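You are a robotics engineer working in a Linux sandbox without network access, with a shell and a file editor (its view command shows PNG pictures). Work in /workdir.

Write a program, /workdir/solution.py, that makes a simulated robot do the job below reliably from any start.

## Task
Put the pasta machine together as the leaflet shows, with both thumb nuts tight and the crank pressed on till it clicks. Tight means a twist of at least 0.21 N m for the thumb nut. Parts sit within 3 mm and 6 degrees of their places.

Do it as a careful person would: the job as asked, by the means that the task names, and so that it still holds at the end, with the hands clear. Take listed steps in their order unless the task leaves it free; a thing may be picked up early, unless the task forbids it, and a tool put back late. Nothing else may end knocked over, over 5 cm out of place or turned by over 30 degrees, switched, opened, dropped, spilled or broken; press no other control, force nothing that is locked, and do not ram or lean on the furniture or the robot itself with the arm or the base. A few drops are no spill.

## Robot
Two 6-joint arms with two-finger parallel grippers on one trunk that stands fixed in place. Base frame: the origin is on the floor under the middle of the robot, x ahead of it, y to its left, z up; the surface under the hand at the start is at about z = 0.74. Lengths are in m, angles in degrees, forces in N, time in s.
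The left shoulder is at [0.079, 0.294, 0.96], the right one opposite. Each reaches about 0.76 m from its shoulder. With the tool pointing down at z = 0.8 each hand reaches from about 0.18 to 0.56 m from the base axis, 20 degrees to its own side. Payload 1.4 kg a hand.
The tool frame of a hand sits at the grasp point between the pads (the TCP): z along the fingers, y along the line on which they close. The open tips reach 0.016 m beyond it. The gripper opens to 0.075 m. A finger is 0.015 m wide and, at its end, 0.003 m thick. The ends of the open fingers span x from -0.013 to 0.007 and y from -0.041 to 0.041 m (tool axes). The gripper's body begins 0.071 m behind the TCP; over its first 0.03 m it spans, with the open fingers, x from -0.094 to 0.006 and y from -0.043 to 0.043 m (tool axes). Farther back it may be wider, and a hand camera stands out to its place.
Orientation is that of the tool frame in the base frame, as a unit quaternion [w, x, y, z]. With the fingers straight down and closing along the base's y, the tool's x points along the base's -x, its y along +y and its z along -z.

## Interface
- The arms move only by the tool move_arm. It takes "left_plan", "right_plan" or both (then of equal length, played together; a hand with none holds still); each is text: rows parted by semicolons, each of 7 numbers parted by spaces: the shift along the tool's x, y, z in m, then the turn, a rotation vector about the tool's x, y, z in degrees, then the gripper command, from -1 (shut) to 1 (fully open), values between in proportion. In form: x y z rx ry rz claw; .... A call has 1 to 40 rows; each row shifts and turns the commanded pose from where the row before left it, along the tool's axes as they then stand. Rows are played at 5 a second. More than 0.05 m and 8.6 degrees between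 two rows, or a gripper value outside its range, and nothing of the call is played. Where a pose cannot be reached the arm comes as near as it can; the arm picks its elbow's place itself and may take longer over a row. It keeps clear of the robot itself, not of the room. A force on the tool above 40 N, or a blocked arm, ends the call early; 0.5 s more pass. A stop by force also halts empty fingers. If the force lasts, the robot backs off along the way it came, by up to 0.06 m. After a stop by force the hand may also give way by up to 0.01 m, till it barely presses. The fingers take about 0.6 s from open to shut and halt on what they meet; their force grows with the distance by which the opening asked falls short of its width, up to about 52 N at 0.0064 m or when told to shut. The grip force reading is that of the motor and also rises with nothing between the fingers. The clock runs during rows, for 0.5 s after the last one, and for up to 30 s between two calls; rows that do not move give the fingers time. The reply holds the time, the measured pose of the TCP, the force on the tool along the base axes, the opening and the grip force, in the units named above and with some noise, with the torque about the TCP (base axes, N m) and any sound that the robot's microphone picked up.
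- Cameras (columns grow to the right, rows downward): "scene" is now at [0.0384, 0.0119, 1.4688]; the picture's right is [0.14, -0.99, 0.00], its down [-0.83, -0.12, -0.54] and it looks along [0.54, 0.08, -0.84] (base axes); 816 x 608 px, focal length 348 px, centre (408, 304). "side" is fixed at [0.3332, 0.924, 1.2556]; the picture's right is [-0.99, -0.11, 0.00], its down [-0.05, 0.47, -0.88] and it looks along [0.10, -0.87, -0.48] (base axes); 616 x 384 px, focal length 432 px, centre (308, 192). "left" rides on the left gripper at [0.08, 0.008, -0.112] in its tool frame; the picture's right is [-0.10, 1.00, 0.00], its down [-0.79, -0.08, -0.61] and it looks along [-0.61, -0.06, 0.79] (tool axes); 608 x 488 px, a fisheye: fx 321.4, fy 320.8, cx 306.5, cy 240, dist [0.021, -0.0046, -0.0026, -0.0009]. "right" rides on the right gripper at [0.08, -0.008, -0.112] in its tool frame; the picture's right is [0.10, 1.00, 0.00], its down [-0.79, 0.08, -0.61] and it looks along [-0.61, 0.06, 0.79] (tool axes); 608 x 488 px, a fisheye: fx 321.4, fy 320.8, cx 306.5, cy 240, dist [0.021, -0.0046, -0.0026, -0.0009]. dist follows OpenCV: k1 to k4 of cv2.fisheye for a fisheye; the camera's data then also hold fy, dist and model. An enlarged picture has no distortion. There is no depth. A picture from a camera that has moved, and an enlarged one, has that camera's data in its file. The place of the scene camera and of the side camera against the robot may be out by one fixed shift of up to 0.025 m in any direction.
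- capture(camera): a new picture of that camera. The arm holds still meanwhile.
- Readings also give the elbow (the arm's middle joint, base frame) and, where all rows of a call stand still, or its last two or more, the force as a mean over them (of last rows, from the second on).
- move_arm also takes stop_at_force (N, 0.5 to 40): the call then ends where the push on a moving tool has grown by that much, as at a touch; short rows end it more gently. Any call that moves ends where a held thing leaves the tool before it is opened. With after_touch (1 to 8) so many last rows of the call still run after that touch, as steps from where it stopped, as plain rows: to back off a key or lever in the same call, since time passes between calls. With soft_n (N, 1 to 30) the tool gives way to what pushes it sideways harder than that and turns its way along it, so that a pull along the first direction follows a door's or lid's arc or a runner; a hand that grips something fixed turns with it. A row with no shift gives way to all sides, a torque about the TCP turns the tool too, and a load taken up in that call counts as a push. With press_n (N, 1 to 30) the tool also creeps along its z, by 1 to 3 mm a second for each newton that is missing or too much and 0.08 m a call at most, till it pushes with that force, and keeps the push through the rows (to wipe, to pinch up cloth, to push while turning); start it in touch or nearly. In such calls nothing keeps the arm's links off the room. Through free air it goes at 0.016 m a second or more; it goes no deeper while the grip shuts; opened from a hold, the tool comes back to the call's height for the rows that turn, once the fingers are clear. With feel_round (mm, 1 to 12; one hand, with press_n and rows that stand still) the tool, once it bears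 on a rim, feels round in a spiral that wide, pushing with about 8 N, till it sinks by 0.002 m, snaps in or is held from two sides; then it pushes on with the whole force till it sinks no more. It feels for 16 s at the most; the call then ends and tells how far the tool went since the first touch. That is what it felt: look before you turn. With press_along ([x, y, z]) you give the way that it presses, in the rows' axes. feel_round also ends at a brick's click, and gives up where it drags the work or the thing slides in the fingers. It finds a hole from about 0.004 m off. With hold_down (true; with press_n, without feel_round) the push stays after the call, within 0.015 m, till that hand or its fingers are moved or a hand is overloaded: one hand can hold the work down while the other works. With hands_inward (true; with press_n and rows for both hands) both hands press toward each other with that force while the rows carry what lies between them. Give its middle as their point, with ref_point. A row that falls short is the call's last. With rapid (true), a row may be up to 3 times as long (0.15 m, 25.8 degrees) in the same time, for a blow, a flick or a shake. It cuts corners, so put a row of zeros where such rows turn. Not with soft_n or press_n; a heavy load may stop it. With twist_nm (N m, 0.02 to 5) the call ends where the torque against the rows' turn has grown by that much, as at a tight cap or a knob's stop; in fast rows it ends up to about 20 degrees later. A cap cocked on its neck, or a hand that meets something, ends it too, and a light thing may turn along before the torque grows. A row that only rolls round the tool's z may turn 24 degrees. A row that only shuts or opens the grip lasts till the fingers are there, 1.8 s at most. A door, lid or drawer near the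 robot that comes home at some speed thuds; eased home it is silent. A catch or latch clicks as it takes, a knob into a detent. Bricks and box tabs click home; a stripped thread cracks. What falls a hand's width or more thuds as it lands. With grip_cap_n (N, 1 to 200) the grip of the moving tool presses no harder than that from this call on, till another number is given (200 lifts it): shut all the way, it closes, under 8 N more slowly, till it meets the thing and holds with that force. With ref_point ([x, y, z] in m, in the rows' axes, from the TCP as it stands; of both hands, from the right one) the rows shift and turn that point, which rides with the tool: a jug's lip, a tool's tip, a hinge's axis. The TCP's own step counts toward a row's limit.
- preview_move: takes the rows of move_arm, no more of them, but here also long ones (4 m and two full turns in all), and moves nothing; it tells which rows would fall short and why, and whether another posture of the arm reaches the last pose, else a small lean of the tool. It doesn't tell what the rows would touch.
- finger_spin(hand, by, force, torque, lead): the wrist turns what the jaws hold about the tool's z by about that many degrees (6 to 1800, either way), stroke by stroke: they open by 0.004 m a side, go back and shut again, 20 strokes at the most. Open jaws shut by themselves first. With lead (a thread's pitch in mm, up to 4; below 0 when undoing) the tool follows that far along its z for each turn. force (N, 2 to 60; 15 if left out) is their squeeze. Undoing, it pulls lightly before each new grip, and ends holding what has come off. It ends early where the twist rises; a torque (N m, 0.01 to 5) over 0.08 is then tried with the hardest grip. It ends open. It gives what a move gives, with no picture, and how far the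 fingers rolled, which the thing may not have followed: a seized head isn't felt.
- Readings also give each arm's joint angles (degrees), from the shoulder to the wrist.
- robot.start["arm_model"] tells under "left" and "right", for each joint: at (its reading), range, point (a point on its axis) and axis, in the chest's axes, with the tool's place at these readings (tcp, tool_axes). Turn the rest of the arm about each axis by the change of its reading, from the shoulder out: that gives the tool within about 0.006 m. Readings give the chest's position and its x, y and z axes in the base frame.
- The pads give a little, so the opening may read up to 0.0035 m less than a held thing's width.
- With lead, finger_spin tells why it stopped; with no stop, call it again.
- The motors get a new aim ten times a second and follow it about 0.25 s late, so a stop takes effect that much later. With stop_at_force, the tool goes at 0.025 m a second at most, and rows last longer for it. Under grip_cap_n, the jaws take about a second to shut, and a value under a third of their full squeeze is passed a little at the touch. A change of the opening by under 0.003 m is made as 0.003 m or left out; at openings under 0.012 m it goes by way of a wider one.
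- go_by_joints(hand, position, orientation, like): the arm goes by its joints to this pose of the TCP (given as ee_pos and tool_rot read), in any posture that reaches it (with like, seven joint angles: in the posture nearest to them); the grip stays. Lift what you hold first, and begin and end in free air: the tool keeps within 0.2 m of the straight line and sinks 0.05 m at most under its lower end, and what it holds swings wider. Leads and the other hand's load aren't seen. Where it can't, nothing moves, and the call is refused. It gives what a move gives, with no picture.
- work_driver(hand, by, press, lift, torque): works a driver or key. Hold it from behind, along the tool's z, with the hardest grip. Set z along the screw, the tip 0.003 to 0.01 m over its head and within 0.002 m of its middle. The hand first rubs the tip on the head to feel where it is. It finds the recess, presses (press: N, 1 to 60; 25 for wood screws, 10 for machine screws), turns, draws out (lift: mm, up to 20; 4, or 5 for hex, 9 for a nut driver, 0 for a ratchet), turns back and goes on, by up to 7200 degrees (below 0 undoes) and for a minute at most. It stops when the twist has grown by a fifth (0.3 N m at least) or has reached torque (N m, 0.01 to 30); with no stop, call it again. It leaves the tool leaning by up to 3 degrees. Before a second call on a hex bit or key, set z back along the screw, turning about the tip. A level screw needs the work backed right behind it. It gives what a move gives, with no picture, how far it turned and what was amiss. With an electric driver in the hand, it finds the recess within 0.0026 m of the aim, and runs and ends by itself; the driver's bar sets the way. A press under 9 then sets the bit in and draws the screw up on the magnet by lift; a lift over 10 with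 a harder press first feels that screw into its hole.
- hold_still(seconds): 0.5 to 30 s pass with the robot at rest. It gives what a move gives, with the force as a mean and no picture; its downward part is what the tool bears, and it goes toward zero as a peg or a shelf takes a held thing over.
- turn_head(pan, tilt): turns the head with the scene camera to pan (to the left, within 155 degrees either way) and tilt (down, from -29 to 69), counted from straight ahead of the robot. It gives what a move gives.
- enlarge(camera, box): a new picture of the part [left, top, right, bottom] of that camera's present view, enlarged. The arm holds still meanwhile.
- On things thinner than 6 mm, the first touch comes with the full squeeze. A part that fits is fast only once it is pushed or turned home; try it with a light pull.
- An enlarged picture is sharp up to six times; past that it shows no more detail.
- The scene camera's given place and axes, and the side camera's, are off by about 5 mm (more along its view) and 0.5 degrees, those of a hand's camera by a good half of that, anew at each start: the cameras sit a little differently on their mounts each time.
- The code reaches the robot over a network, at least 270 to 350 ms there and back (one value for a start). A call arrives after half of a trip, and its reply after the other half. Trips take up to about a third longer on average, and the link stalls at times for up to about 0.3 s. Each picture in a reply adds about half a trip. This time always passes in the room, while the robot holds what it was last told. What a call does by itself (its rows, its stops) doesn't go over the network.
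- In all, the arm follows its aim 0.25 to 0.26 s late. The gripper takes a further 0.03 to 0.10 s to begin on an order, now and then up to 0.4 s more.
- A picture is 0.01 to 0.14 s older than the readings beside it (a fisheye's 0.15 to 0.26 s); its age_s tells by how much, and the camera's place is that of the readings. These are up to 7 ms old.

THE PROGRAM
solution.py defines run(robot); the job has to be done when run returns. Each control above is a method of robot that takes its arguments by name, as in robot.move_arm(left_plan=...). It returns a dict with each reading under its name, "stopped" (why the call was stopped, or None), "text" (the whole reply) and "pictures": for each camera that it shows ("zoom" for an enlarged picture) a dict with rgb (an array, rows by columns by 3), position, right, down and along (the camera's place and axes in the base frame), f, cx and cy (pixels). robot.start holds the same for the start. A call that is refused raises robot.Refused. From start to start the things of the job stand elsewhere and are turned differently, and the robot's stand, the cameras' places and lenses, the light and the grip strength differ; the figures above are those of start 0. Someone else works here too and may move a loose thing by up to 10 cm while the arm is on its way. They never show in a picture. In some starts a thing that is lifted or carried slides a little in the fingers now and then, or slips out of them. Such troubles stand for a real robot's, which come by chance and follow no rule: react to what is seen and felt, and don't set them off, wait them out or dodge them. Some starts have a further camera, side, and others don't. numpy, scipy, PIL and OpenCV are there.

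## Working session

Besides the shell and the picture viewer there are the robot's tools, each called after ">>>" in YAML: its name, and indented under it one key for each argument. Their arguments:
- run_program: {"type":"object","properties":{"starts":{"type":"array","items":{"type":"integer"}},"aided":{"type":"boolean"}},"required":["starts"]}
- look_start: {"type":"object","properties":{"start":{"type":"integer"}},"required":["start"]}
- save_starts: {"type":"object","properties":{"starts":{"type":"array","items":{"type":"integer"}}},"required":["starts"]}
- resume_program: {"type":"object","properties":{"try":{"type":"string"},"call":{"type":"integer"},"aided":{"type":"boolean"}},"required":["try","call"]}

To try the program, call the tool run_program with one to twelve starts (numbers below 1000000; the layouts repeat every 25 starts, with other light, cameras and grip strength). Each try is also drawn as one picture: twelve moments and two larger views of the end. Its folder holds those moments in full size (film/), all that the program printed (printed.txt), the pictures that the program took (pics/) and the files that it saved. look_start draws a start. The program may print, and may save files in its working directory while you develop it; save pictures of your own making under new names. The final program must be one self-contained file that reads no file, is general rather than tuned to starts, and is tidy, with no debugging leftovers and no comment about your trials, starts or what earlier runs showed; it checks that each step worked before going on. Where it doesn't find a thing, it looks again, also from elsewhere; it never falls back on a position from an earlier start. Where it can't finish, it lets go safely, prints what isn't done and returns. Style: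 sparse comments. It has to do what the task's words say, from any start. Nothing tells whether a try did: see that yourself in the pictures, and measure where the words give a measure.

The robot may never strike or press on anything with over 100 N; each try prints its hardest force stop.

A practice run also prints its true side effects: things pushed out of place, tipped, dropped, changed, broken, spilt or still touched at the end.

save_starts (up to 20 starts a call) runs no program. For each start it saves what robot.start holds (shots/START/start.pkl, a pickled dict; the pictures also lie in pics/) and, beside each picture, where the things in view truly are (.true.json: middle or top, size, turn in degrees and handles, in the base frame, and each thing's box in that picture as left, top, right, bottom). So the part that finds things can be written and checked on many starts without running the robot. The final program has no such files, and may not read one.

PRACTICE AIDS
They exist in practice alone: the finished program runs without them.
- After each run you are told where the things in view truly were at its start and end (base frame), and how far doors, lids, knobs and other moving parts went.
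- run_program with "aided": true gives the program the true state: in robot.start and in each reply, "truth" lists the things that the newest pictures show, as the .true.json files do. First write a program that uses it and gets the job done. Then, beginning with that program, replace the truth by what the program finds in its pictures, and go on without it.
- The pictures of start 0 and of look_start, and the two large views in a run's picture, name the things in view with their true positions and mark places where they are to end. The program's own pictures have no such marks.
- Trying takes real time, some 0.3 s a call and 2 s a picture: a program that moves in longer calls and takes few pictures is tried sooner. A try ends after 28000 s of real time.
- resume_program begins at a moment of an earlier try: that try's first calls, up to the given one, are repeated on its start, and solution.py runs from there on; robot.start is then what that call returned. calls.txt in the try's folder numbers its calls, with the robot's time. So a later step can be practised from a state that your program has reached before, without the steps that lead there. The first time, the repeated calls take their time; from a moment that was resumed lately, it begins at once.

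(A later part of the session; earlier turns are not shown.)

```bash
cd /workdir; cat src/60_grips.py src/65_plan.py
```

```text
# ---------------------------------------------------------------- ways to hold a part, and its seats

TAKE_GAP, FREE_GAP = 10 * MM, 6 * MM


def grips_at(point, closing, width, leans, depths, cost=0.0, both=False, aside=0, down=-Z):
    """Tool poses round a point (mm) that come from above, leaning about the line on which they close."""
    for y, lean, (depth, extra) in itertools.product((closing, -closing)[:1 + both], leans, depths.items()):
        z = turn(y, lean)[:3, :3] @ down
        R = np.c_[np.cross(y, z), y, z]
        yield pose(R, (np.array(point) - R @ (aside, 0, depth)) * MM), width * MM, cost + extra


def grip_options(name):
    leans, round_leans = range(-45, 46, 15), range(0, 360, 15)
    if "roller" in name:
        return [grips_at((s, 0, 0), Y, 30.4, leans, {6: 0, 11: 0.4}, (s / 20) ** 2, name == "drive roller")
                for s in range(-32, 33, 8)]
    if name == "gear":
        return [grips_at((0, 0, 0), Y, 31, range(-90, 91, 15), {11: 0, 8: 0.3}, aside=aside, cost=cost)
                for aside, cost in ((2, 0), (-1, 0.5))]
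    if name == "block":
        depths = {9: 0, 12: 0.2, 14: 0.8}
        return [grips_at((0, 0, 6), Y, 22, round_leans, depths), grips_at((0, 0, 5), X, 19, round_leans, depths, 0.5)]
    if name == "keeper":
        return [*(grips_at((0, s, 4), X, 27, leans, {11: 0, 13: 0.5}, abs(s) / 30, down=down)
                  for s in range(-36, 37, 12) for down in (-Z, Z)),
                *(grips_at((12, s, 3), Z, 14, leans, {6: 0, 10: 0.5}, abs(s) / 30, True, down=-X) for s in range(-36, 37, 18))]
    if name == "nut":
        return [grips_at((0, 0, 10.8), Y, 27, round_leans, {10: 0, 13: 0.5})]
    if name == "feed table":
        return [grips_at((s, 0, 6), Y, 48.2, leans, {10: 0, 13: 0.5}, abs(s) / 30) for s in range(-40, 41, 20)]
    if name == "guard":
        return [*(grips_at((9, 0, 133), closing, width, range(-60, 61, 15), {8: 0, 11: 0.5}, both=True)
                  for closing, width in ((Y, 13.4), (X, 17))),
                *(grips_at((-13, y, 3), Z, 6, range(-30, 31, 15), {8: 2}, abs(y) / 30, True, down=X) for y in (-52, -22, 0, 22, 52)),
                *(grips_at((15, 60.6 * s, z), Y, 4, range(-45, 46, 15), {10: 4}, abs(z - 60) / 30, True, down=-X)
                  for s in SIDES for z in (20, 60, 95))]
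    return [((turn(X, side, np.array([0, 0, -THROW * MM])) @ G, width, cost)
             for side in (-90, 90) for G, width, cost in grips_at((s, 0, -THROW), Y, 21.4, leans, {8: 0}, abs(s - 42) / 10, True))
            for s in (36, 42, 48)]


class Grips:
    """All grips of a kind, as tool poses in the part's axes."""

    def __init__(self, kind):
        tools, widths, costs = map(np.array, zip(*itertools.chain(*grip_options(kind.name))))
        free = clearance(tools, widths + 3 * MM, widths + TAKE_GAP, kind.shape.skin(2 * MM)) > 0.5 * MM
        self.tools, self.widths, self.costs = tools[free], widths[free], costs[free]


GRIPS = {name: Grips(KINDS[name]) for name in PARTS}


class Seat:
    """A place in the frame. The part comes from the direction way, first can touch at the distance entry,
    and at the distance stop goes on only by turning or pressing."""

    def __init__(self, name, label, place, way, entry, stop=0.0):
        self.kind, self.label, self.pose = KINDS[name], label, shift(np.array(place) * MM)
        self.way, self.entry, self.stop = way, entry * MM, stop * MM
        self.side_step = -0.025 * X * (name == "guard")
        self.run_up = way * (self.entry + 0.014) + 6 * MM * Z + self.side_step
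        self.part, self.fast = None, False
        self.turns = spin(0, np.arange(0, 360, 15)) if name == "crank" else self.kind.turns

    def back(self, distance):
        return shift(self.way * distance) @ self.pose

    def holds(self, M, place):
        """Whether a part that is seen at M has gone home to its place."""
        away = apply(M, self.kind.shape.corners) - apply(place, self.kind.shape.corners)
        proud, tilt = away @ self.way, angle(M[:3, :3] @ self.way, place[:3, :3] @ self.way)
        return proud.mean() + proud.max() < 5 * MM and norm(np.cross(away.mean(0), self.way)) < 4.5 * MM and tilt < 4


def leaflet_steps():
    """The seats in the leaflet's order; within a step the order is free."""
    slots, plates = list(zip(("front", "back"), SLOTS)), list(zip(("gear side", "crank side"), PLATES))
    steps = []
    for level, z, names in (("lower", LOW_AXLE, ("grooved roller", "drive roller")),
                            ("upper", HIGH_AXLE, ("grooved roller", "smooth roller"))):
        steps.append([Seat(name, f"{level} {slot} roller", (15, y, z), Z, PLATE_TOP + 15.2 - z)
                      for name, (slot, y) in zip(names, slots)])
        steps.append([Seat("gear", f"{level} {slot} gear", (-64.7, y, z), -X, 18) for slot, y in slots])
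    return steps + [
        [Seat("block", f"{slot} {side} block", (x, y, 134), Z, 15) for side, x in plates for slot, y in slots],
        [Seat("keeper", f"{side} keeper", (x, MID_Y, 146), Z, 20) for side, x in plates],
        [Seat("nut", f"{side} nut", (x, MID_Y, 155.6), Z, 10, 6) for side, x in plates],
        [Seat("feed table", "feed table", (15, 78, 82), Z, 10), Seat("guard", "guard", (-91.8, MID_Y, 12), Z, 12.8)],
        [Seat("crank", "crank", (99, SLOTS[1], LOW_AXLE), X, 19.5, 7.5)]]
# ---------------------------------------------------------------- choosing grips

RELAY, STAND_OFF, LIFT, RAKING = 8.0, 0.06, 0.035, 6.0
TILTS = (15, 0, 30, -15, 45, -30)


def lean_of(tools):
    return np.degrees(np.arccos(np.clip(-tools[..., 2, 2], -1, 1)))


def reach_costs(arm, tools, away):
    """The cost of tool poses for an arm, which also has to back off from them along the tool and by away."""
    margins, moved = arm.solve(tools)[1], tools.copy()
    moved[..., :3, 3] += away
    for others in (moved, tools @ shift(-0.7 * STAND_OFF * Z)):
        ok = margins > 2
        margins[ok] = np.minimum(margins[ok], arm.solve(others[ok])[1])
    return np.where(margins > 2, 4 * (1 - ramp(margins, 2, 16)) ** 2, np.inf)


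def room_costs(room, least):
    return np.where(room > least, 2.5 * (1 - ramp(room, least, least + 5 * MM)) ** 2, np.inf)


class Options:
    """Ways to hold a part at one pose: tool poses, each with its grip's number and a cost."""

    def __init__(self, kind, M, turns, askew=False):
        self.grips, variants, extras = GRIPS[kind.name], [], []
        square = M @ turns[:, None] @ self.grips.tools @ shift(0.01 * Z)
        for tilt, yaw in itertools.product((0, -10, 10), (0, -12, 12, -24, 24)) if askew else [(0, 0)]:
            tools = square @ turn(X, tilt)
            tools[..., :3, :3] = turn(Z, yaw)[:3, :3] @ tools[..., :3, :3]
            variants.append(tools @ shift(-0.01 * Z))
            extras.append((tilt / 7) ** 2 + (yaw / 10) ** 2)
        tools = np.array(variants)
        variant, turned, index = np.indices(tools.shape[:3])
        costs = self.grips.costs[index] + (lean_of(tools) / 40) ** 2 + np.array(extras)[variant]
        keep = lean_of(tools) < 63
        self.tools, self.index, self.costs, self.parts = tools[keep], index[keep], costs[keep], (M @ turns)[turned[keep]]

    @property
    def widths(self):
        return self.grips.widths[self.index]

    def add(self, costs):
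        self.costs = self.costs + costs
        return self.only(np.isfinite(self.costs))

    def only(self, keep):
        self.tools, self.index, self.costs, self.parts = (a[keep] for a in (self.tools, self.index, self.costs, self.parts))
        return self

    def over(self, floor, shape):
        """Raises the fingers clear of a floor, and keeps the ways in which both still bite on the part."""
        points = extremes(self.tools, self.widths + TAKE_GAP)
        heights = points[..., 2] - floor(points)
        rise = np.maximum(2.5 * MM - heights[:, :8].min(1), 0)
        self.tools[:, 2, 3] += rise
        pads = np.array([(0, side, z * MM, 1) for side in SIDES for z in (13.5, 10, 6)])[None].repeat(len(rise), 0)
        pads[..., 1] *= self.widths[:, None] / 2 - 3 * MM
        pads = pads @ (np.linalg.inv(self.parts) @ self.tools).transpose(0, 2, 1)
        bite = shape.distance(pads[..., :3].reshape(-1, 3)).reshape(-1, 2, 3).min(2).max(1) < 0.3 * MM
        costs = (rise / (2.5 * MM)) ** 2 + room_costs(heights[:, 8:].min(1), 4 * MM)
        return self.add(np.where(bite & (rise < 6 * MM), costs, np.inf))

    def moved(self, M):
        other = copy.copy(self)
        other.tools, other.parts = M @ self.tools, M @ self.parts
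        return other

    def rate(self, arms, away, extra=0):
        self.rated = np.array([self.costs + reach_costs(arm, self.tools, away) for arm in arms]) + extra
        self.holds = np.full((len(arms), len(self.grips.costs)), np.inf)
        for hold, rated in zip(self.holds, self.rated):
            np.minimum.at(hold, self.index, rated)
        return self

    def best(self, hold):
        return int(np.argmin(np.where(self.index == hold[1], self.rated[hold[0]], np.inf)))


def table_options(scene, arms, kind, M, without, askew=False):
    """Ways to take a part that lies at M, or to lay it there."""
    under = scene.gap_under(kind, M)
    options = Options(kind, M, kind.turns, askew).over(lambda points: scene.floor(points) + under, kind.shape)
    options.only(np.any([arm.solve(options.tools)[1] > 2 for arm in arms], 0))
    points = scene.points(apply(M, kind.shape.middle), without)
    for away, back, extra, least in ((0, 0, 0, 1.5), (0, 1, 1, 4), (0, 0.6, 0, 3), (0.35, 0, 0, 1.5), (1, 0, 0, 1.5)):
        tools = shift(away * LIFT * Z) @ options.tools @ shift(-back * STAND_OFF * Z)
        room = clearance(tools, options.widths, np.minimum(options.widths + TAKE_GAP + extra, FULL_GAP), points)
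        options.add(np.minimum(room_costs(room, least * MM) / (1 + 3 * bool(away or back)), 3 if away else np.inf))
    return options.add(scene.shunned(options.tools)).rate(arms, LIFT * Z)


def takings(scene, arms, part):
    return table_options(scene, arms, part.kind, part.pose, part, not part.kind.round)


def points_round(bodies, place):
    """Points on bodies that are given in the frame's axes."""
    return gather([(shape, shift(TABLE_Z * Z) @ M) for shape, M in bodies], place + TABLE_Z * Z, 0.075, 0.27) - TABLE_Z * Z


def seat_options(seat, bodies):
    """Ways to hold a part in its seat among the bodies that are there already, all in the frame's axes."""
    options = Options(seat.kind, seat.pose, seat.turns).over(lambda points: 0, seat.kind.shape)
    options.only(np.abs(options.tools[:, 2, 1]) < 0.55)
    if seat.kind.name == "nut":
        options.add((lean_of(options.tools) / 20) ** 2)
    points = points_round(bodies, seat.pose[:3, 3])
    for away, back in ((0, 0), (seat.entry + 0.014, 0), (0.5 * seat.entry, 0), (0, 0.02), (0, 0.04)):
        tools = shift(away * seat.way) @ options.tools @ shift(-back * Z)
        room = clearance(tools, options.widths, options.widths + FREE_GAP * (not away), points)
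        options.add(room_costs(room, 0.5 * MM) / (1 + 5 * bool(away or back)))
    return options


def lowered(arm, tools, cranks, tilt, share, points):
    """Tool poses once the crank has gone a share of its way to hanging, with its handle slipping in the fingers so that
    the hand turns by that share of tilt only; and which of them are free."""
    rolls, handle = np.degrees(np.arctan2(cranks[..., 2, 1], cranks[..., 2, 2])), shift(0, 0, -THROW * MM)
    grips = handle @ spin(0, (rolls - np.sign(rolls) * tilt) * share) @ inv(handle) @ np.linalg.inv(cranks) @ tools
    tools, skin = cranks @ spin(0, -rolls * share) @ grips, SHAPES["crank"].skin(2 * MM)
    free = (arm.solve(tools)[1] > 2) & (extremes(tools, 0.04)[..., 2].min(1) > MAT_Z + 2 * MM)
    free[free] = clearance(grips[free], 0.021, 0.04, skin[skin[:, 0] < 26 * MM]) > MM
    free[free] = clearance(tools[free], 0.021, 0.04, points) > 5 * MM
    return tools, free


class Pokes:
    """Tool poses, in the frame's axes, at which the finger tips push on a point (mm), or on either side of it."""

    def __init__(self, points, force, bodies, opening=0, steepest=45, lowest=0.02):
        self.force, self.opening, way, self.tools = force, opening, unit(force), np.zeros((0, 4, 4))
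        leans, rolls = (range(15, 91, 15), (0, 180)) if opening else (range(0, steepest + 1, 15), range(0, 360, 30))
        turns = np.array([swing(Z, way) @ turn(Z, side) @ turn(Y, lean) @ turn(Z, roll) for lean in leans
                          for side in range(0, 360, 30 if lean else 360) for roll in rolls])
        turns = turns[lean_of(turns) < (63 if opening else 180)]
        tips = TIP + np.clip(4 * way @ turns[:, :3, :3], -1, 1) * (6.5 * MM, 3 * MM, 0)
        for point in np.array(points) * MM:
            tools = shift(point) @ turns @ np.array([shift(-tip) for tip in tips])
            around = points_round(bodies, point)
            room = clearance(shift(-8 * MM * way) @ tools, opening, opening, around)
            free = (room > 5 * MM) & (extremes(tools, opening)[..., 2].min(1) > lowest)
            self.tools = np.vstack([self.tools, tools[free]])

    def costs(self, arm, frames, fixtures, step=1):
        """The cost of each tool pose at each pose of the frame; the soft joints must not give too far."""
        tools = frames[:, None] @ self.tools[::step]
        costs = reach_costs(arm, tools, np.zeros(3))
        reached = np.isfinite(costs)
        q = arm.solve(tools[reached])[0]
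        give = arm.deflection(q, (frames[:, :3, :3] @ self.force)[np.nonzero(reached)[0]], TIP)
        travel = np.linalg.norm((arm.forward(q + give) - arm.forward(q))[:, :3, 3], axis=1)
        strain = np.maximum(np.abs(give).max(1, initial=0) / 14, travel / 0.095)
        costs[reached] += 3 * strain ** 3 + 9 * (arm.margin(q + give) < 1) + 40 * (1 - ramp(arm.room(q, fixtures), 0, 0.04)) ** 2
        return costs + bool(self.opening) * (lean_of(tools) / 40) ** 2


class Depots:
    """Places to lay a part down on its way, to change the grip or the hand."""

    def __init__(self, scene, arms, part, avoid=()):
        kind, poses, holds, room = part.kind, [], [], scene.bare_room(part, avoid)
        grid = grid_over(scene.region, 0.012)
        grid = grid[room(grid) > 0.016]
        for R in kind.attitudes(15):
            M = lying(kind, R, np.zeros(2), lambda points: -kind.lift)
            options = Options(kind, M, kind.turns).add(unsteady(kind, R))
            rooms = np.minimum(room(grid[:, None] + apply(M, kind.shape.skin(10 * MM))[:, :2]).min(1), 0.03)
            for _ in range(16 if len(options.costs) else 0):
                if rooms.max(initial=0) < 6 * MM:
                    break
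                xy = grid[rooms.argmax()]
                place = shift(*xy, scene.floor(xy))
                poses.append(place @ M)
                holds.append(options.moved(place).over(scene.floor, kind.shape).rate(arms, LIFT * Z).holds + 0.01 / rooms.max())
                rooms[np.linalg.norm(grid - xy, axis=1) < 0.065] = 0
        self.scene, self.arms, self.part, self.checked = scene, arms, part, {}
        for other, M in scene.cradles:
            for N in (M, M @ turn(Z, 180)) if other.shape.girth == kind.shape.girth and not overlaps(
                    kind.shape, M, scene.bodies(part)) else ():
                self.checked[len(poses)] = table_options(scene, arms, kind, N, part)
                holds.append(self.checked[len(poses)].holds)
                poses.append(N)
        self.poses, self.holds = poses, np.reshape(holds, (len(poses), len(arms), len(GRIPS[kind.name].costs)))

    def check(self, i):
        """Rates a place anew, with regard to the things round it."""
        options = self.checked[i] = table_options(self.scene, self.arms, self.part.kind, self.poses[i], self.part)
        self.holds[i] = np.maximum(self.holds[i], options.holds + unsteady(self.part.kind, self.poses[i]))

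    def spread(self, holds):
        """The costs of holds after each further lay-down."""
        stages = [holds]
        for _ in range(3 if self.poses else 0):
            stages.append(((stages[-1] + self.holds).min((1, 2))[:, None, None] + self.holds).min(0) + RELAY)
        return np.array(stages)


def unsteady(kind, R):
    """What a way to lie costs because the part may roll off or topple."""
    if kind.round and angle(R[:3, :3] @ kind.axis, Z) % 179 > 1:
        return 12
    return 1.5 * (kind.name == "block" and R[2, 2] > 0.9) + 6 * (kind.name == "keeper" and abs(R[2, 1]) > 0.9)


Leg = namedtuple("Leg", "cost hold depot")


def first_leg(scene, arms, part, start, goal):
    """The cheapest way from the holds at the start to those at the goal: its first hold, and where that ends."""
    direct = start + goal
    if direct.min() < RELAY + 3 or not np.isfinite(start.min() + goal.min()):
        return Leg(direct.min(), np.unravel_index(direct.argmin(), direct.shape), None)
    depots = Depots(scene, arms, part)
    while True:
        stages = depots.spread(goal)
        totals = stages + start
        count, *hold = np.unravel_index(totals.argmin(), totals.shape)
        chain, held = [], tuple(hold)
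        for stage in stages[:count][::-1] if np.isfinite(totals.min()) else ():
            onward = depots.holds + stage
            chain.append(int(np.argmin(onward.min((1, 2)) + depots.holds[:, held[0], held[1]])))
            held = np.unravel_index(onward[chain[-1]].argmin(), stage.shape)
        unchecked = set(chain) - set(depots.checked)
        if not unchecked:
            return Leg(totals.min(), tuple(hold), depots.checked[chain[0]] if chain else None)
        for i in unchecked:
            depots.check(i)


def leg_aside(scene, arms, part, start, goal, avoid):
    """The cheapest way to lay a part down away from some places, if possible so that it can go on to its goal."""
    depots = Depots(scene, arms, part, avoid)
    while depots.poses:
        onward = np.minimum((depots.holds + depots.spread(goal).min(0)).min((1, 2)), 40)
        totals = depots.holds + start + onward[:, None, None]
        i, *hold = np.unravel_index(totals.argmin(), totals.shape)
        if i in depots.checked or not np.isfinite(totals.min()):
            return Leg(totals.min(), tuple(hold), depots.checked.get(i))
        depots.check(i)
    return Leg(np.inf, None, None)


def level_tops(part):
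    """Points well inside the level faces that a part turns upward."""
    shape, eye = part.kind.shape, part.middle + 9 * Z
    xy = grid_over(apply(part.pose, shape.corners), shape.size / 14)
    rays = unit(np.c_[xy, np.full(len(xy), part.middle[2])] + 3.5 * MM * np.array([0 * X, X, -X, Y, -Y])[:, None] - eye)
    depths = np.minimum([trace([part.body], eye, group)[0] for group in rays], 20)
    level = (np.ptp(depths, axis=0) < 2 * MM) & (depths[0] < 20)
    return eye + rays[0, level] * depths[0, level, None]


def best_rake(scene, arms, part):
    """The cheapest way to drag a part to where it can be taken: the arm, its tool pose and the stroke."""
    tops, best, table = level_tops(part), (np.inf, None), shift(TABLE_Z * Z)
    tops = tops[::len(tops) // 16 + 1]
    bodies = [(shape, inv(table) @ M) for shape, M in scene.bodies()]
    tools = table @ Pokes((tops - TABLE_Z * Z) / MM, -RAKING * Z, bodies, 0, 60, 0.012).tools
    costs = np.array([reach_costs(arm, tools, 0.02 * Z) + scene.shunned(tools) for arm in arms]) + (lean_of(tools) / 40) ** 2
    reached = np.isfinite(costs).any(0)
    tools, costs = tools[reached], costs[:, reached]
    skin, points = apply(part.pose, part.kind.shape.skin()), scene.points(part.middle, part, near=0.15)
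    levers = (tools @ np.r_[TIP, 1])[:, :3] - part.middle
    for way in spin(2, np.arange(0, 360, 22.5))[:, :3, 0] if len(tools) else ():
        room = part.kind.shape.distance(apply(inv(part.pose), points)).min(initial=1)
        for step in range(1, 9):
            stroke = 0.01 * step * way
            M = shift(stroke) @ part.pose
            if (part.kind.shape.distance(apply(inv(M), points)).min(initial=1) < min(room - 0.5 * MM, 3 * MM)
                    or (skin[:, 2] - scene.floor(skin + stroke)).min() < min((skin[:, 2] - scene.floor(skin)).min(), 0) - 3 * MM
                    or not within(scene.outline((0.04, 0.15), 0.15), part.middle + stroke)):
                break
            taking = table_options(scene, arms, part.kind, M, part, True).holds.min() if step in (1, 2, 3, 5, 8) else np.inf
            if taking + step / 3 < best[0]:
                ends = shift(stroke) @ tools
                totals = costs + [reach_costs(arm, ends, 0.02 * Z) for arm in arms] + taking + step / 3
                totals += room_costs(clearance(ends, 0, 0, points), 4 * MM) + 40 * np.linalg.norm(np.cross(levers, way)[:, 2:], axis=1)
                side, i = np.unravel_index(totals.argmin(), totals.shape)
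                best = min(best, (totals.min(), (arms[side], part, tools[i], stroke)), key=lambda entry: entry[0])
    return best[1]
```

```bash
cd /workdir; cat src/67_stand.py src/40_arm.py
```

```text
# ---------------------------------------------------------------- where the frame should stand

def rated_steps():
    """The leaflet's steps, each seat with the ways to hold its part when all parts before it are in."""
    steps, bodies = leaflet_steps(), [(FRAME, UPRIGHT)]
    for step in steps:
        for seat in step:
            seat.options = seat_options(seat, bodies + [(s.kind.shape, s.pose) for s in step if s is not seat])
        bodies += [(seat.kind.shape, seat.pose) for seat in step]
    return steps


MACHINE = [(FRAME, UPRIGHT), *((seat.kind.shape, seat.pose) for step in leaflet_steps() for seat in step)]
PRESSES = Pokes([(124.3, SLOTS[1], LOW_AXLE)], -32 * X, MACHINE)
BRACES = Pokes([(x, y, 156) for x in PLATES for y in SLOTS], -22 * Z, MACHINE)
NUDGES = {seat.label: Pokes([seat.pose[:3, 3] / MM - 7 * X], 6 * X, MACHINE[:-3], 19 * MM)
          for step in leaflet_steps() for seat in step if seat.kind.name == "gear"}


def pressing_costs(arms, frames, fixtures):
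    """For each pose of the frame and each arm, the cost of pressing the crank on while the other arm holds it down."""
    presses = np.array([PRESSES.costs(arm, frames, fixtures, len(PRESSES.tools) // 70).min(1) for arm in arms])
    braces = np.array([BRACES.costs(arm, frames, fixtures, len(BRACES.tools) // 40).min(1) for arm in arms])
    return np.minimum(presses, 60) + np.minimum(braces[::-1], 10)


def standing_costs(scene, arms, seats, poses):
    """How well each pose of the frame suits the seats that are still empty."""
    total, parts = pressing_costs(arms, poses, scene.fixtures).min(0), scene.loose()
    bare = copy.copy(scene)
    bare.frame = None
    for part in parts:
        local = np.einsum("nji,nj->ni", poses[:, :3, :3], part.middle - poses[:, :3, 3])
        tall = Box((-57, 87), (-78, 85), (-9, 170), RED).distance(local)
        total += 12 * (1 - ramp(tall, 0.04, 0.11)) ** 2
    for seat in seats:
        part, options = next((p for p in parts if p.kind is seat.kind), None), seat.options
        supply = np.full((len(arms), len(options.grips.costs)), RELAY + (15 if seat.kind.round or seat.kind.lift else 3))
        if part:
            parts.remove(part)
            supply = np.minimum(supply, takings(bare, arms, part).holds)
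        best = np.full(len(poses), 100.0)
        for arm, offered in zip(arms, supply):
            costs = options.costs + offered[options.index]
            order = np.argsort(costs)
            unlike = np.unique(np.round(options.tools[order, :3, 0:3:2] * 4).reshape(-1, 6), axis=0, return_index=True)[1]
            few = order[np.sort(unlike)[:36]]
            tools, away = poses[:, None] @ options.tools[few], poses[:, None, :3, :3] @ seat.run_up
            rated = costs[few] + reach_costs(arm, tools, away)
            reached = np.isfinite(rated)
            for (shape, M), (centre, radius) in itertools.product(scene.fixtures, BALLS):
                places = ((tools @ np.r_[centre, 1])[..., :3] + away)[reached]
                rated[reached] += room_costs(shape.distance(apply(inv(M), places)) - radius, 0.02)
            best = np.minimum(best, rated.min(1))
        total += best
    return total


class Slides:
    """A grid of poses for the frame on the table, and the cheapest way to slide it to each."""

    STEP, TURN, SIZE, HOME = 15 * MM, 15, (27, 17, 24), (20, 8, 0)
    HOLDS = np.array([G for x in PLATES for G, _, _ in grips_at((x, MID_Y, 113), X, 12, (0, -22, 22), {0: 0}, both=True)])

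    def __init__(self, scene, arms):
        self.scene, self.arms = scene, arms
        cells = np.indices(self.SIZE).reshape(3, -1).T
        self.poses, n = self.pose_at(cells), len(cells)
        self.home = np.ravel_multi_index(self.HOME, self.SIZE)
        self.obstacles = self.outlines()
        self.room = self.room_at(self.poses)
        free = np.flatnonzero(self.room > min(6 * MM, self.room[self.home] - 2 * MM))
        tight = 4 * (1 - ramp(self.room, 0, 0.022)) ** 2
        links = []
        fitted = points_round([(part.kind.shape, part.seat) for part in scene.fitted()], 0.11 * Z)
        for layer, (arm, G) in enumerate(itertools.product(arms, self.HOLDS), 1):
            costs = np.full(n, np.inf)
            if clearance(G[None], 0.012, 0.034, fitted)[0] > MM:
                costs[free] = reach_costs(arm, self.poses[free] @ G, LIFT * Z) / 8 + tight[free] + lean_of(G) / 300
            held = np.flatnonzero(np.isfinite(costs))
            links += [(held, layer * n + held, np.full(len(held), 2.0)), (layer * n + held, held, np.full(len(held), 0.01))]
            for move in np.vstack([np.eye(3), -np.eye(3)]).astype(int):
                onward = np.ravel_multi_index((cells[held] + move).T, self.SIZE, mode=("clip", "clip", "wrap"))
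                ok = np.isfinite(costs[onward]) & (onward != held)
                links.append((layer * n + held[ok], layer * n + onward[ok], (0.06 + costs[onward[ok]]) * (1 + abs(move[2]))))
        sources, targets, costs = map(np.concatenate, zip(*links))
        graph = coo_matrix((costs, (sources, targets)), shape=[(layer + 1) * n] * 2).tocsr()
        costs, self.before = csgraph.dijkstra(graph, indices=self.home, return_predecessors=True)
        self.costs, self.coarse = costs[:n], np.all((cells - self.HOME)[:, :2] % 2 == 0, axis=1)

    def pose_at(self, cells):
        steps = cells - np.array(self.HOME)
        poses = spin(2, steps[:, 2] * self.TURN) @ pose(self.scene.frame)
        poses[:, :3, 3] = self.scene.frame[:3, 3] + steps[:, :2] * self.STEP @ self.scene.bench[:3, :2].T
        return poses

    def outlines(self):
        scene, bench = self.scene, self.scene.bench
        near = min(apply(inv(bench) @ M, SHAPES["mat"].corners)[:, 0].min() for M in scene.mats) - 0.04
        edge = apply(bench, np.linspace((near, -1, 0), (near, 1, 0), 200))
        things = gather([*scene.fixtures, *(part.body for part in scene.loose())], scene.frame[:3, 3], 0, 0.55, scene.cloth)
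        points = np.vstack([edge, things[things[:, 2] < TABLE_Z + 0.17],
                            *(apply(M, SHAPES["mat"].skin(10 * MM)) for M in scene.mats)])[:, :2]
        return points[np.unique(np.round(points / 0.008), axis=0, return_index=True)[1]]

    def room_at(self, poses):
        points = self.obstacles[np.all(np.abs(self.obstacles - poses[:, :2, 3].mean(0)) < 0.42, axis=1)]
        room = []
        for M in np.array_split(np.float32(poses), len(poses) // 200 + 1):
            x, y = (M[:, :2, :2].transpose(0, 2, 1) @ (np.float32(points.T) - M[:, :2, 3:])).transpose(1, 0, 2)
            room.append(np.maximum(np.abs(x) - FRAME.hi[0], np.abs(y) - FRAME.hi[1]).min(1))
        return np.concatenate(room)

    def best(self, seats):
        cells = np.flatnonzero(np.isfinite(self.costs) & self.coarse)
        costs = standing_costs(self.scene, self.arms, seats, self.poses[cells]) + 0.6 * self.costs[cells]
        costs += 6 * (1 - ramp(self.room[cells], 0, 0.03))
        costs -= (30 if self.scene.fitted() else 4) * (cells == self.home)
        note("stand", costs[cells == self.home], costs.min(), self.costs[cells[costs.argmin()]], self.poses[cells[costs.argmin()]][:2, 3], heading(self.poses[cells[costs.argmin()]][:3, 0]))  #dev
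        return cells[costs.argmin()]

    def legs(self, cell):
        """The way to a cell as pulls, each with an arm, its hold on the frame, and the frame's poses."""
        nodes, n = [cell], len(self.poses)
        while nodes[-1] != self.home:
            nodes.append(self.before[nodes[-1]])
        for layer, group in itertools.groupby(nodes[::-1], lambda node: node // n):
            if layer:
                arm, hold = divmod(layer - 1, len(self.HOLDS))
                yield self.arms[arm], self.HOLDS[hold], self.poses[np.array(list(group)) % n]
# ---------------------------------------------------------------- moving and looking

class Trouble(Exception):
    """A move or a check has failed; the step may be tried again."""


class Misjudged(Trouble):
    """A closer look calls for a new plan."""


class Lost(Trouble):
    """A part has been looked for everywhere."""


class Link:
    def __init__(self, robot):
        self.robot, self.reading, self.clicks = robot, dict(robot.start), 0

    def call(self, control, **arguments):
        try:
            reply = getattr(self.robot, control)(**arguments)
        except self.robot.Refused as refusal:
            raise Trouble(f"{control} was refused: {refusal}") from refusal
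        self.clicks += any(sound in str(reply.get("heard")) for sound in ("snap", "click"))
        self.reading.update({key: value for key, value in reply.items() if key != "pictures"})
        return reply

    def picture(self, camera, box=None):
        if box is None:
            return self.call("capture", camera=camera)["pictures"][camera]
        return self.call("enlarge", camera=camera, box=[int(v) for v in box])["pictures"]["zoom"]


class Arm(Linkage):
    """An arm with its calibration: a shift of the base, joint offsets, and the camera's seat on the hand."""

    SPREAD = np.r_[[0.012] * 3, [1.5] * 3, [4] * 3, [0.0025] * 3, [0.006] * 3]
    PLAY, STICK = 0.15, 0.2

    def __init__(self, link, name):
        super().__init__(link.robot.start, name)
        self.link, self.name = link, name
        self.errors, self.calibrated = np.zeros(15), False
        self.read = self.reading()
        self.command, self.sag, self.way, self.slack = self.read.copy(), np.zeros(6), np.zeros(6), 0.0
        self.lens = View(link.robot.start["pictures"][name])
        self.mount = inv(self.forward(self.read)) @ self.lens.pose
        self.tints, self.claw, self.load = [], 1.0, None

    def value(self, key):
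        return np.array(self.link.reading[f"{self.name}_{key}"])

    def reading(self):
        """The joint angles, sharpened by the tool's pose, which is read more finely."""
        q = self.from_listed(self.value("joint angles"))
        T = pose(Rotation.from_quat(np.roll(self.value("tool_rot"), -1)).as_matrix(), self.value("ee_pos"))
        back, weights = inv(self.forward(q)), np.repeat([1e4, 1e3], 3)
        J = np.array([untwist(back @ A) * weights / 0.01 for A in self.forward(q + 0.01 * np.eye(6))]).T
        return q + np.linalg.solve(J.T @ J + np.eye(6) / 0.04 ** 2, J.T @ (untwist(back @ T) * weights))

    def update(self):
        before, self.read = self.read, self.reading()
        self.slack = float(np.clip(self.slack - (self.read - before)[0], -self.PLAY, self.PLAY))

    @property
    def q(self):
        return self.read + self.slack * np.eye(6)[0]

    @property
    def opening(self):
        return float(self.value("finger_gap"))

    def tool_at(self, q, errors=None):
        errors = self.errors if errors is None else errors
        return shift(errors[:3]) @ self.forward(q + errors[3:9])

    def camera_at(self, q, errors=None):
        errors = self.errors if errors is None else errors
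        return self.tool_at(q, errors) @ self.mount @ twist(errors[9:])

    @property
    def pose(self):
        return self.tool_at(self.q)

    def bodies(self, q=None):
        q = self.q if q is None else q
        return [*zip(LINKS, self.chain(q)), (Shape(hand_shape(self.opening).solids + CAMERA), self.tool_at(q))]

    def room(self, q, bodies):
        """Roughly how far the forearm and the hand keep from some bodies in each posture."""
        frames = [*self.chain(q), self.tool_at(q)]
        return np.min([shape.distance((inv(M) @ frames[i] @ np.r_[centre, 1])[:, :3]) - radius for shape, M in bodies
                       for i, centre, radius in (*BULGES, *((-1, *ball) for ball in BALLS))], 0)

    def solve(self, T):
        q, margin = self.inverse(shift(-self.errors[:3]) @ T)
        q = q - self.errors[3:9]
        return q, np.where(margin > -90, self.margin(q), -90)

    def rows(self, commands):
        """The rows that lead through commanded joint angles, each with the angles at its end."""
        last = self.command
        for q in np.clip(commands, self.low + 0.2, self.high - 0.2):
            for n in itertools.count(1):
                between = np.linspace(last, q, n + 1)
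                poses = self.forward(between)
                steps = np.array([untwist(inv(A) @ B) for A, B in zip(poses, poses[1:])])
                steps[:, 3:] = np.degrees(steps[:, 3:])
                if np.all(np.linalg.norm(steps.reshape(-1, 2, 3), axis=2) < (0.045, 8.3)):
                    break
            yield from zip((" ".join(f"{v:.6f}" for v in (*step, self.claw)) for step in steps), between[1:])
            last = q

    def play(self, commands, **settings):
        """Plays commanded joint angles, and tells why that was cut short, if it was."""
        rows = list(self.rows(commands))
        for first in range(0, len(rows), 40):
            texts, aims = zip(*rows[first:first + 40])
            give = self.command - self.read
            reply = self.link.call("move_arm", **{f"{self.name}_plan": "; ".join(texts)}, **settings)
            self.update()
            self.command = aims[-1]
            track(self)  #dev
            stopped = reply["stopped"] or next((key for key in reply if "out of reach" in key), None)
            if stopped:
                self.command = self.read + (self.sag + self.bearing(self.read) if reply["stopped"] else give)
                self.way = np.zeros(6)
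                return stopped
        return None

    def follow(self, path, forces=None):
        """Takes the joints along a path, leading each by its sag, its friction, and the forces to exert on the way."""
        commands, last = [], self.q
        for q, exerted in zip(path, forces or itertools.repeat(())):
            self.way = np.where(np.abs(q - last) > 0.06, np.sign(q - last), self.way)
            commands.append(q + self.sag + self.lead() + self.bearing(q, exerted))
            last = q
        return self.play(commands)

    def bearing(self, q, forces=()):
        if self.load:
            kind = self.load.part.kind
            forces = [*forces, (WEIGHTS[kind.name] * Z, apply(self.load.pose, kind.shape.middle))]
        return sum(self.deflection(q, force, point) for force, point in forces)

    def lead(self):
        return self.way * (self.STICK + self.PLAY * np.eye(6)[0])

    def twist(self):
        """The torque about the roll joint, by how far it trails its command."""
        return float(((self.command - self.read - self.sag - self.lead()) * self.STIFFNESS)[5])

    def joints(self, poses):
        q, margin = self.solve(np.asarray(poses))
        if np.min(margin) < 0.5:
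            raise Trouble(f"out of the {self.name} arm's reach")
        return q

    def straight(self, T, step=0.02, start=None):
        """Joint angles along the straight way to a pose."""
        start = self.pose if start is None else start
        distance, degrees = gap(start, T)
        n = int(max(distance / step, degrees / 7)) + 1
        return self.joints([blend(start, T, (i + 1) / n) for i in range(n)])

    def run(self, path, within=2 * MM, tries=3):
        """Follows a path through free air and corrects the end by the readings."""
        drift = self.sag - np.clip(self.sag, -0.7, 0.7)
        self.sag, self.command = self.sag - drift, self.command - drift
        goal, sag, before = path[-1], self.sag, np.inf
        for _ in range(tries):
            stopped = self.follow(path)
            distance, degrees = gap(self.pose, self.tool_at(goal))
            if stopped or (min(distance, before) > within + 6 * MM and distance > 0.7 * before):
                self.sag = sag
                self.follow([self.q])
                raise Trouble(f"the {self.name} arm was stopped: {stopped or 'something is in its way'}")
            miss, before, path = goal - self.q, distance, [goal]
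            self.sag = self.sag + miss * np.where(np.abs(miss) > 0.3, 0.9, 0.7) / max(np.abs(miss).max() / 4, 1)
            if distance < within and degrees < 0.6 + 300 * within:
                return

    def go(self, T, within=2 * MM, step=0.02, tries=3):
        self.run(self.straight(T, step), within, tries)

    def bear(self, q, force, rows=2):
        """Pushes with the finger tips from a posture."""
        return self.follow([q] * rows, [[(force, TIP)]] * rows)

    def touch(self, T, direction, beyond, step=0.004):
        """Moves to a pose at which something should be met, and aims a little beyond it."""
        return self.follow(self.straight(shift(direction * beyond) @ T, step))

    def set_opening(self, opening):
        self.claw = float(np.clip(2 * opening / FULL_GAP - 1, -1, 1))

    def openings(self):
        """The present opening, and the one asked for."""
        return self.opening, self.opening if self.load else (self.claw + 1) / 2 * FULL_GAP

    def grip(self, opening, newtons=200):
        self.set_opening(opening)
        self.play([self.command], grip_cap_n=newtons)

    def look(self, points=None):
        """A picture from the hand, enlarged round some points, and the hand as it stands in it."""
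        box = None
        if points is not None:
            pixels = self.lens.placed(self.camera_at(self.q)).pixels(points)
            size = np.array(self.lens.image.shape[1::-1])
            middle = np.clip((pixels.min(0) + pixels.max(0)) / 2, 70, size - 70)
            half = np.clip(np.ptp(pixels, axis=0) / 2 + 8, 55, 190)
            box = [*np.maximum(middle - half, 0), *np.minimum(middle + half, size)]
        picture = self.link.picture(self.name, box)
        self.update()
        view = View(picture, 95 * np.median(self.tints, 0), True)
        return view.placed(self.camera_at(self.q)), (hand_shape(self.opening), self.pose)

    def calibrate(self, sights, shape, F):
        """Fits the errors to sights of a shape at pose F: joint angles with its pose as the camera saw it."""
        def residuals(scaled):
            rows = [scaled]
            for q, seen in sights:
                M = self.camera_at(q, scaled * self.SPREAD) @ seen
                rows += [(apply(M, shape.middle) - apply(F, shape.middle)) / (0.8 * MM), logm(M @ inv(F)) / 0.003]
            return np.concatenate(rows)

        best = least_squares(residuals, self.errors / self.SPREAD, loss="soft_l1", f_scale=2.5)
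        self.errors = best.x * self.SPREAD
        return best.fun[15:].reshape(-1, 6)
```

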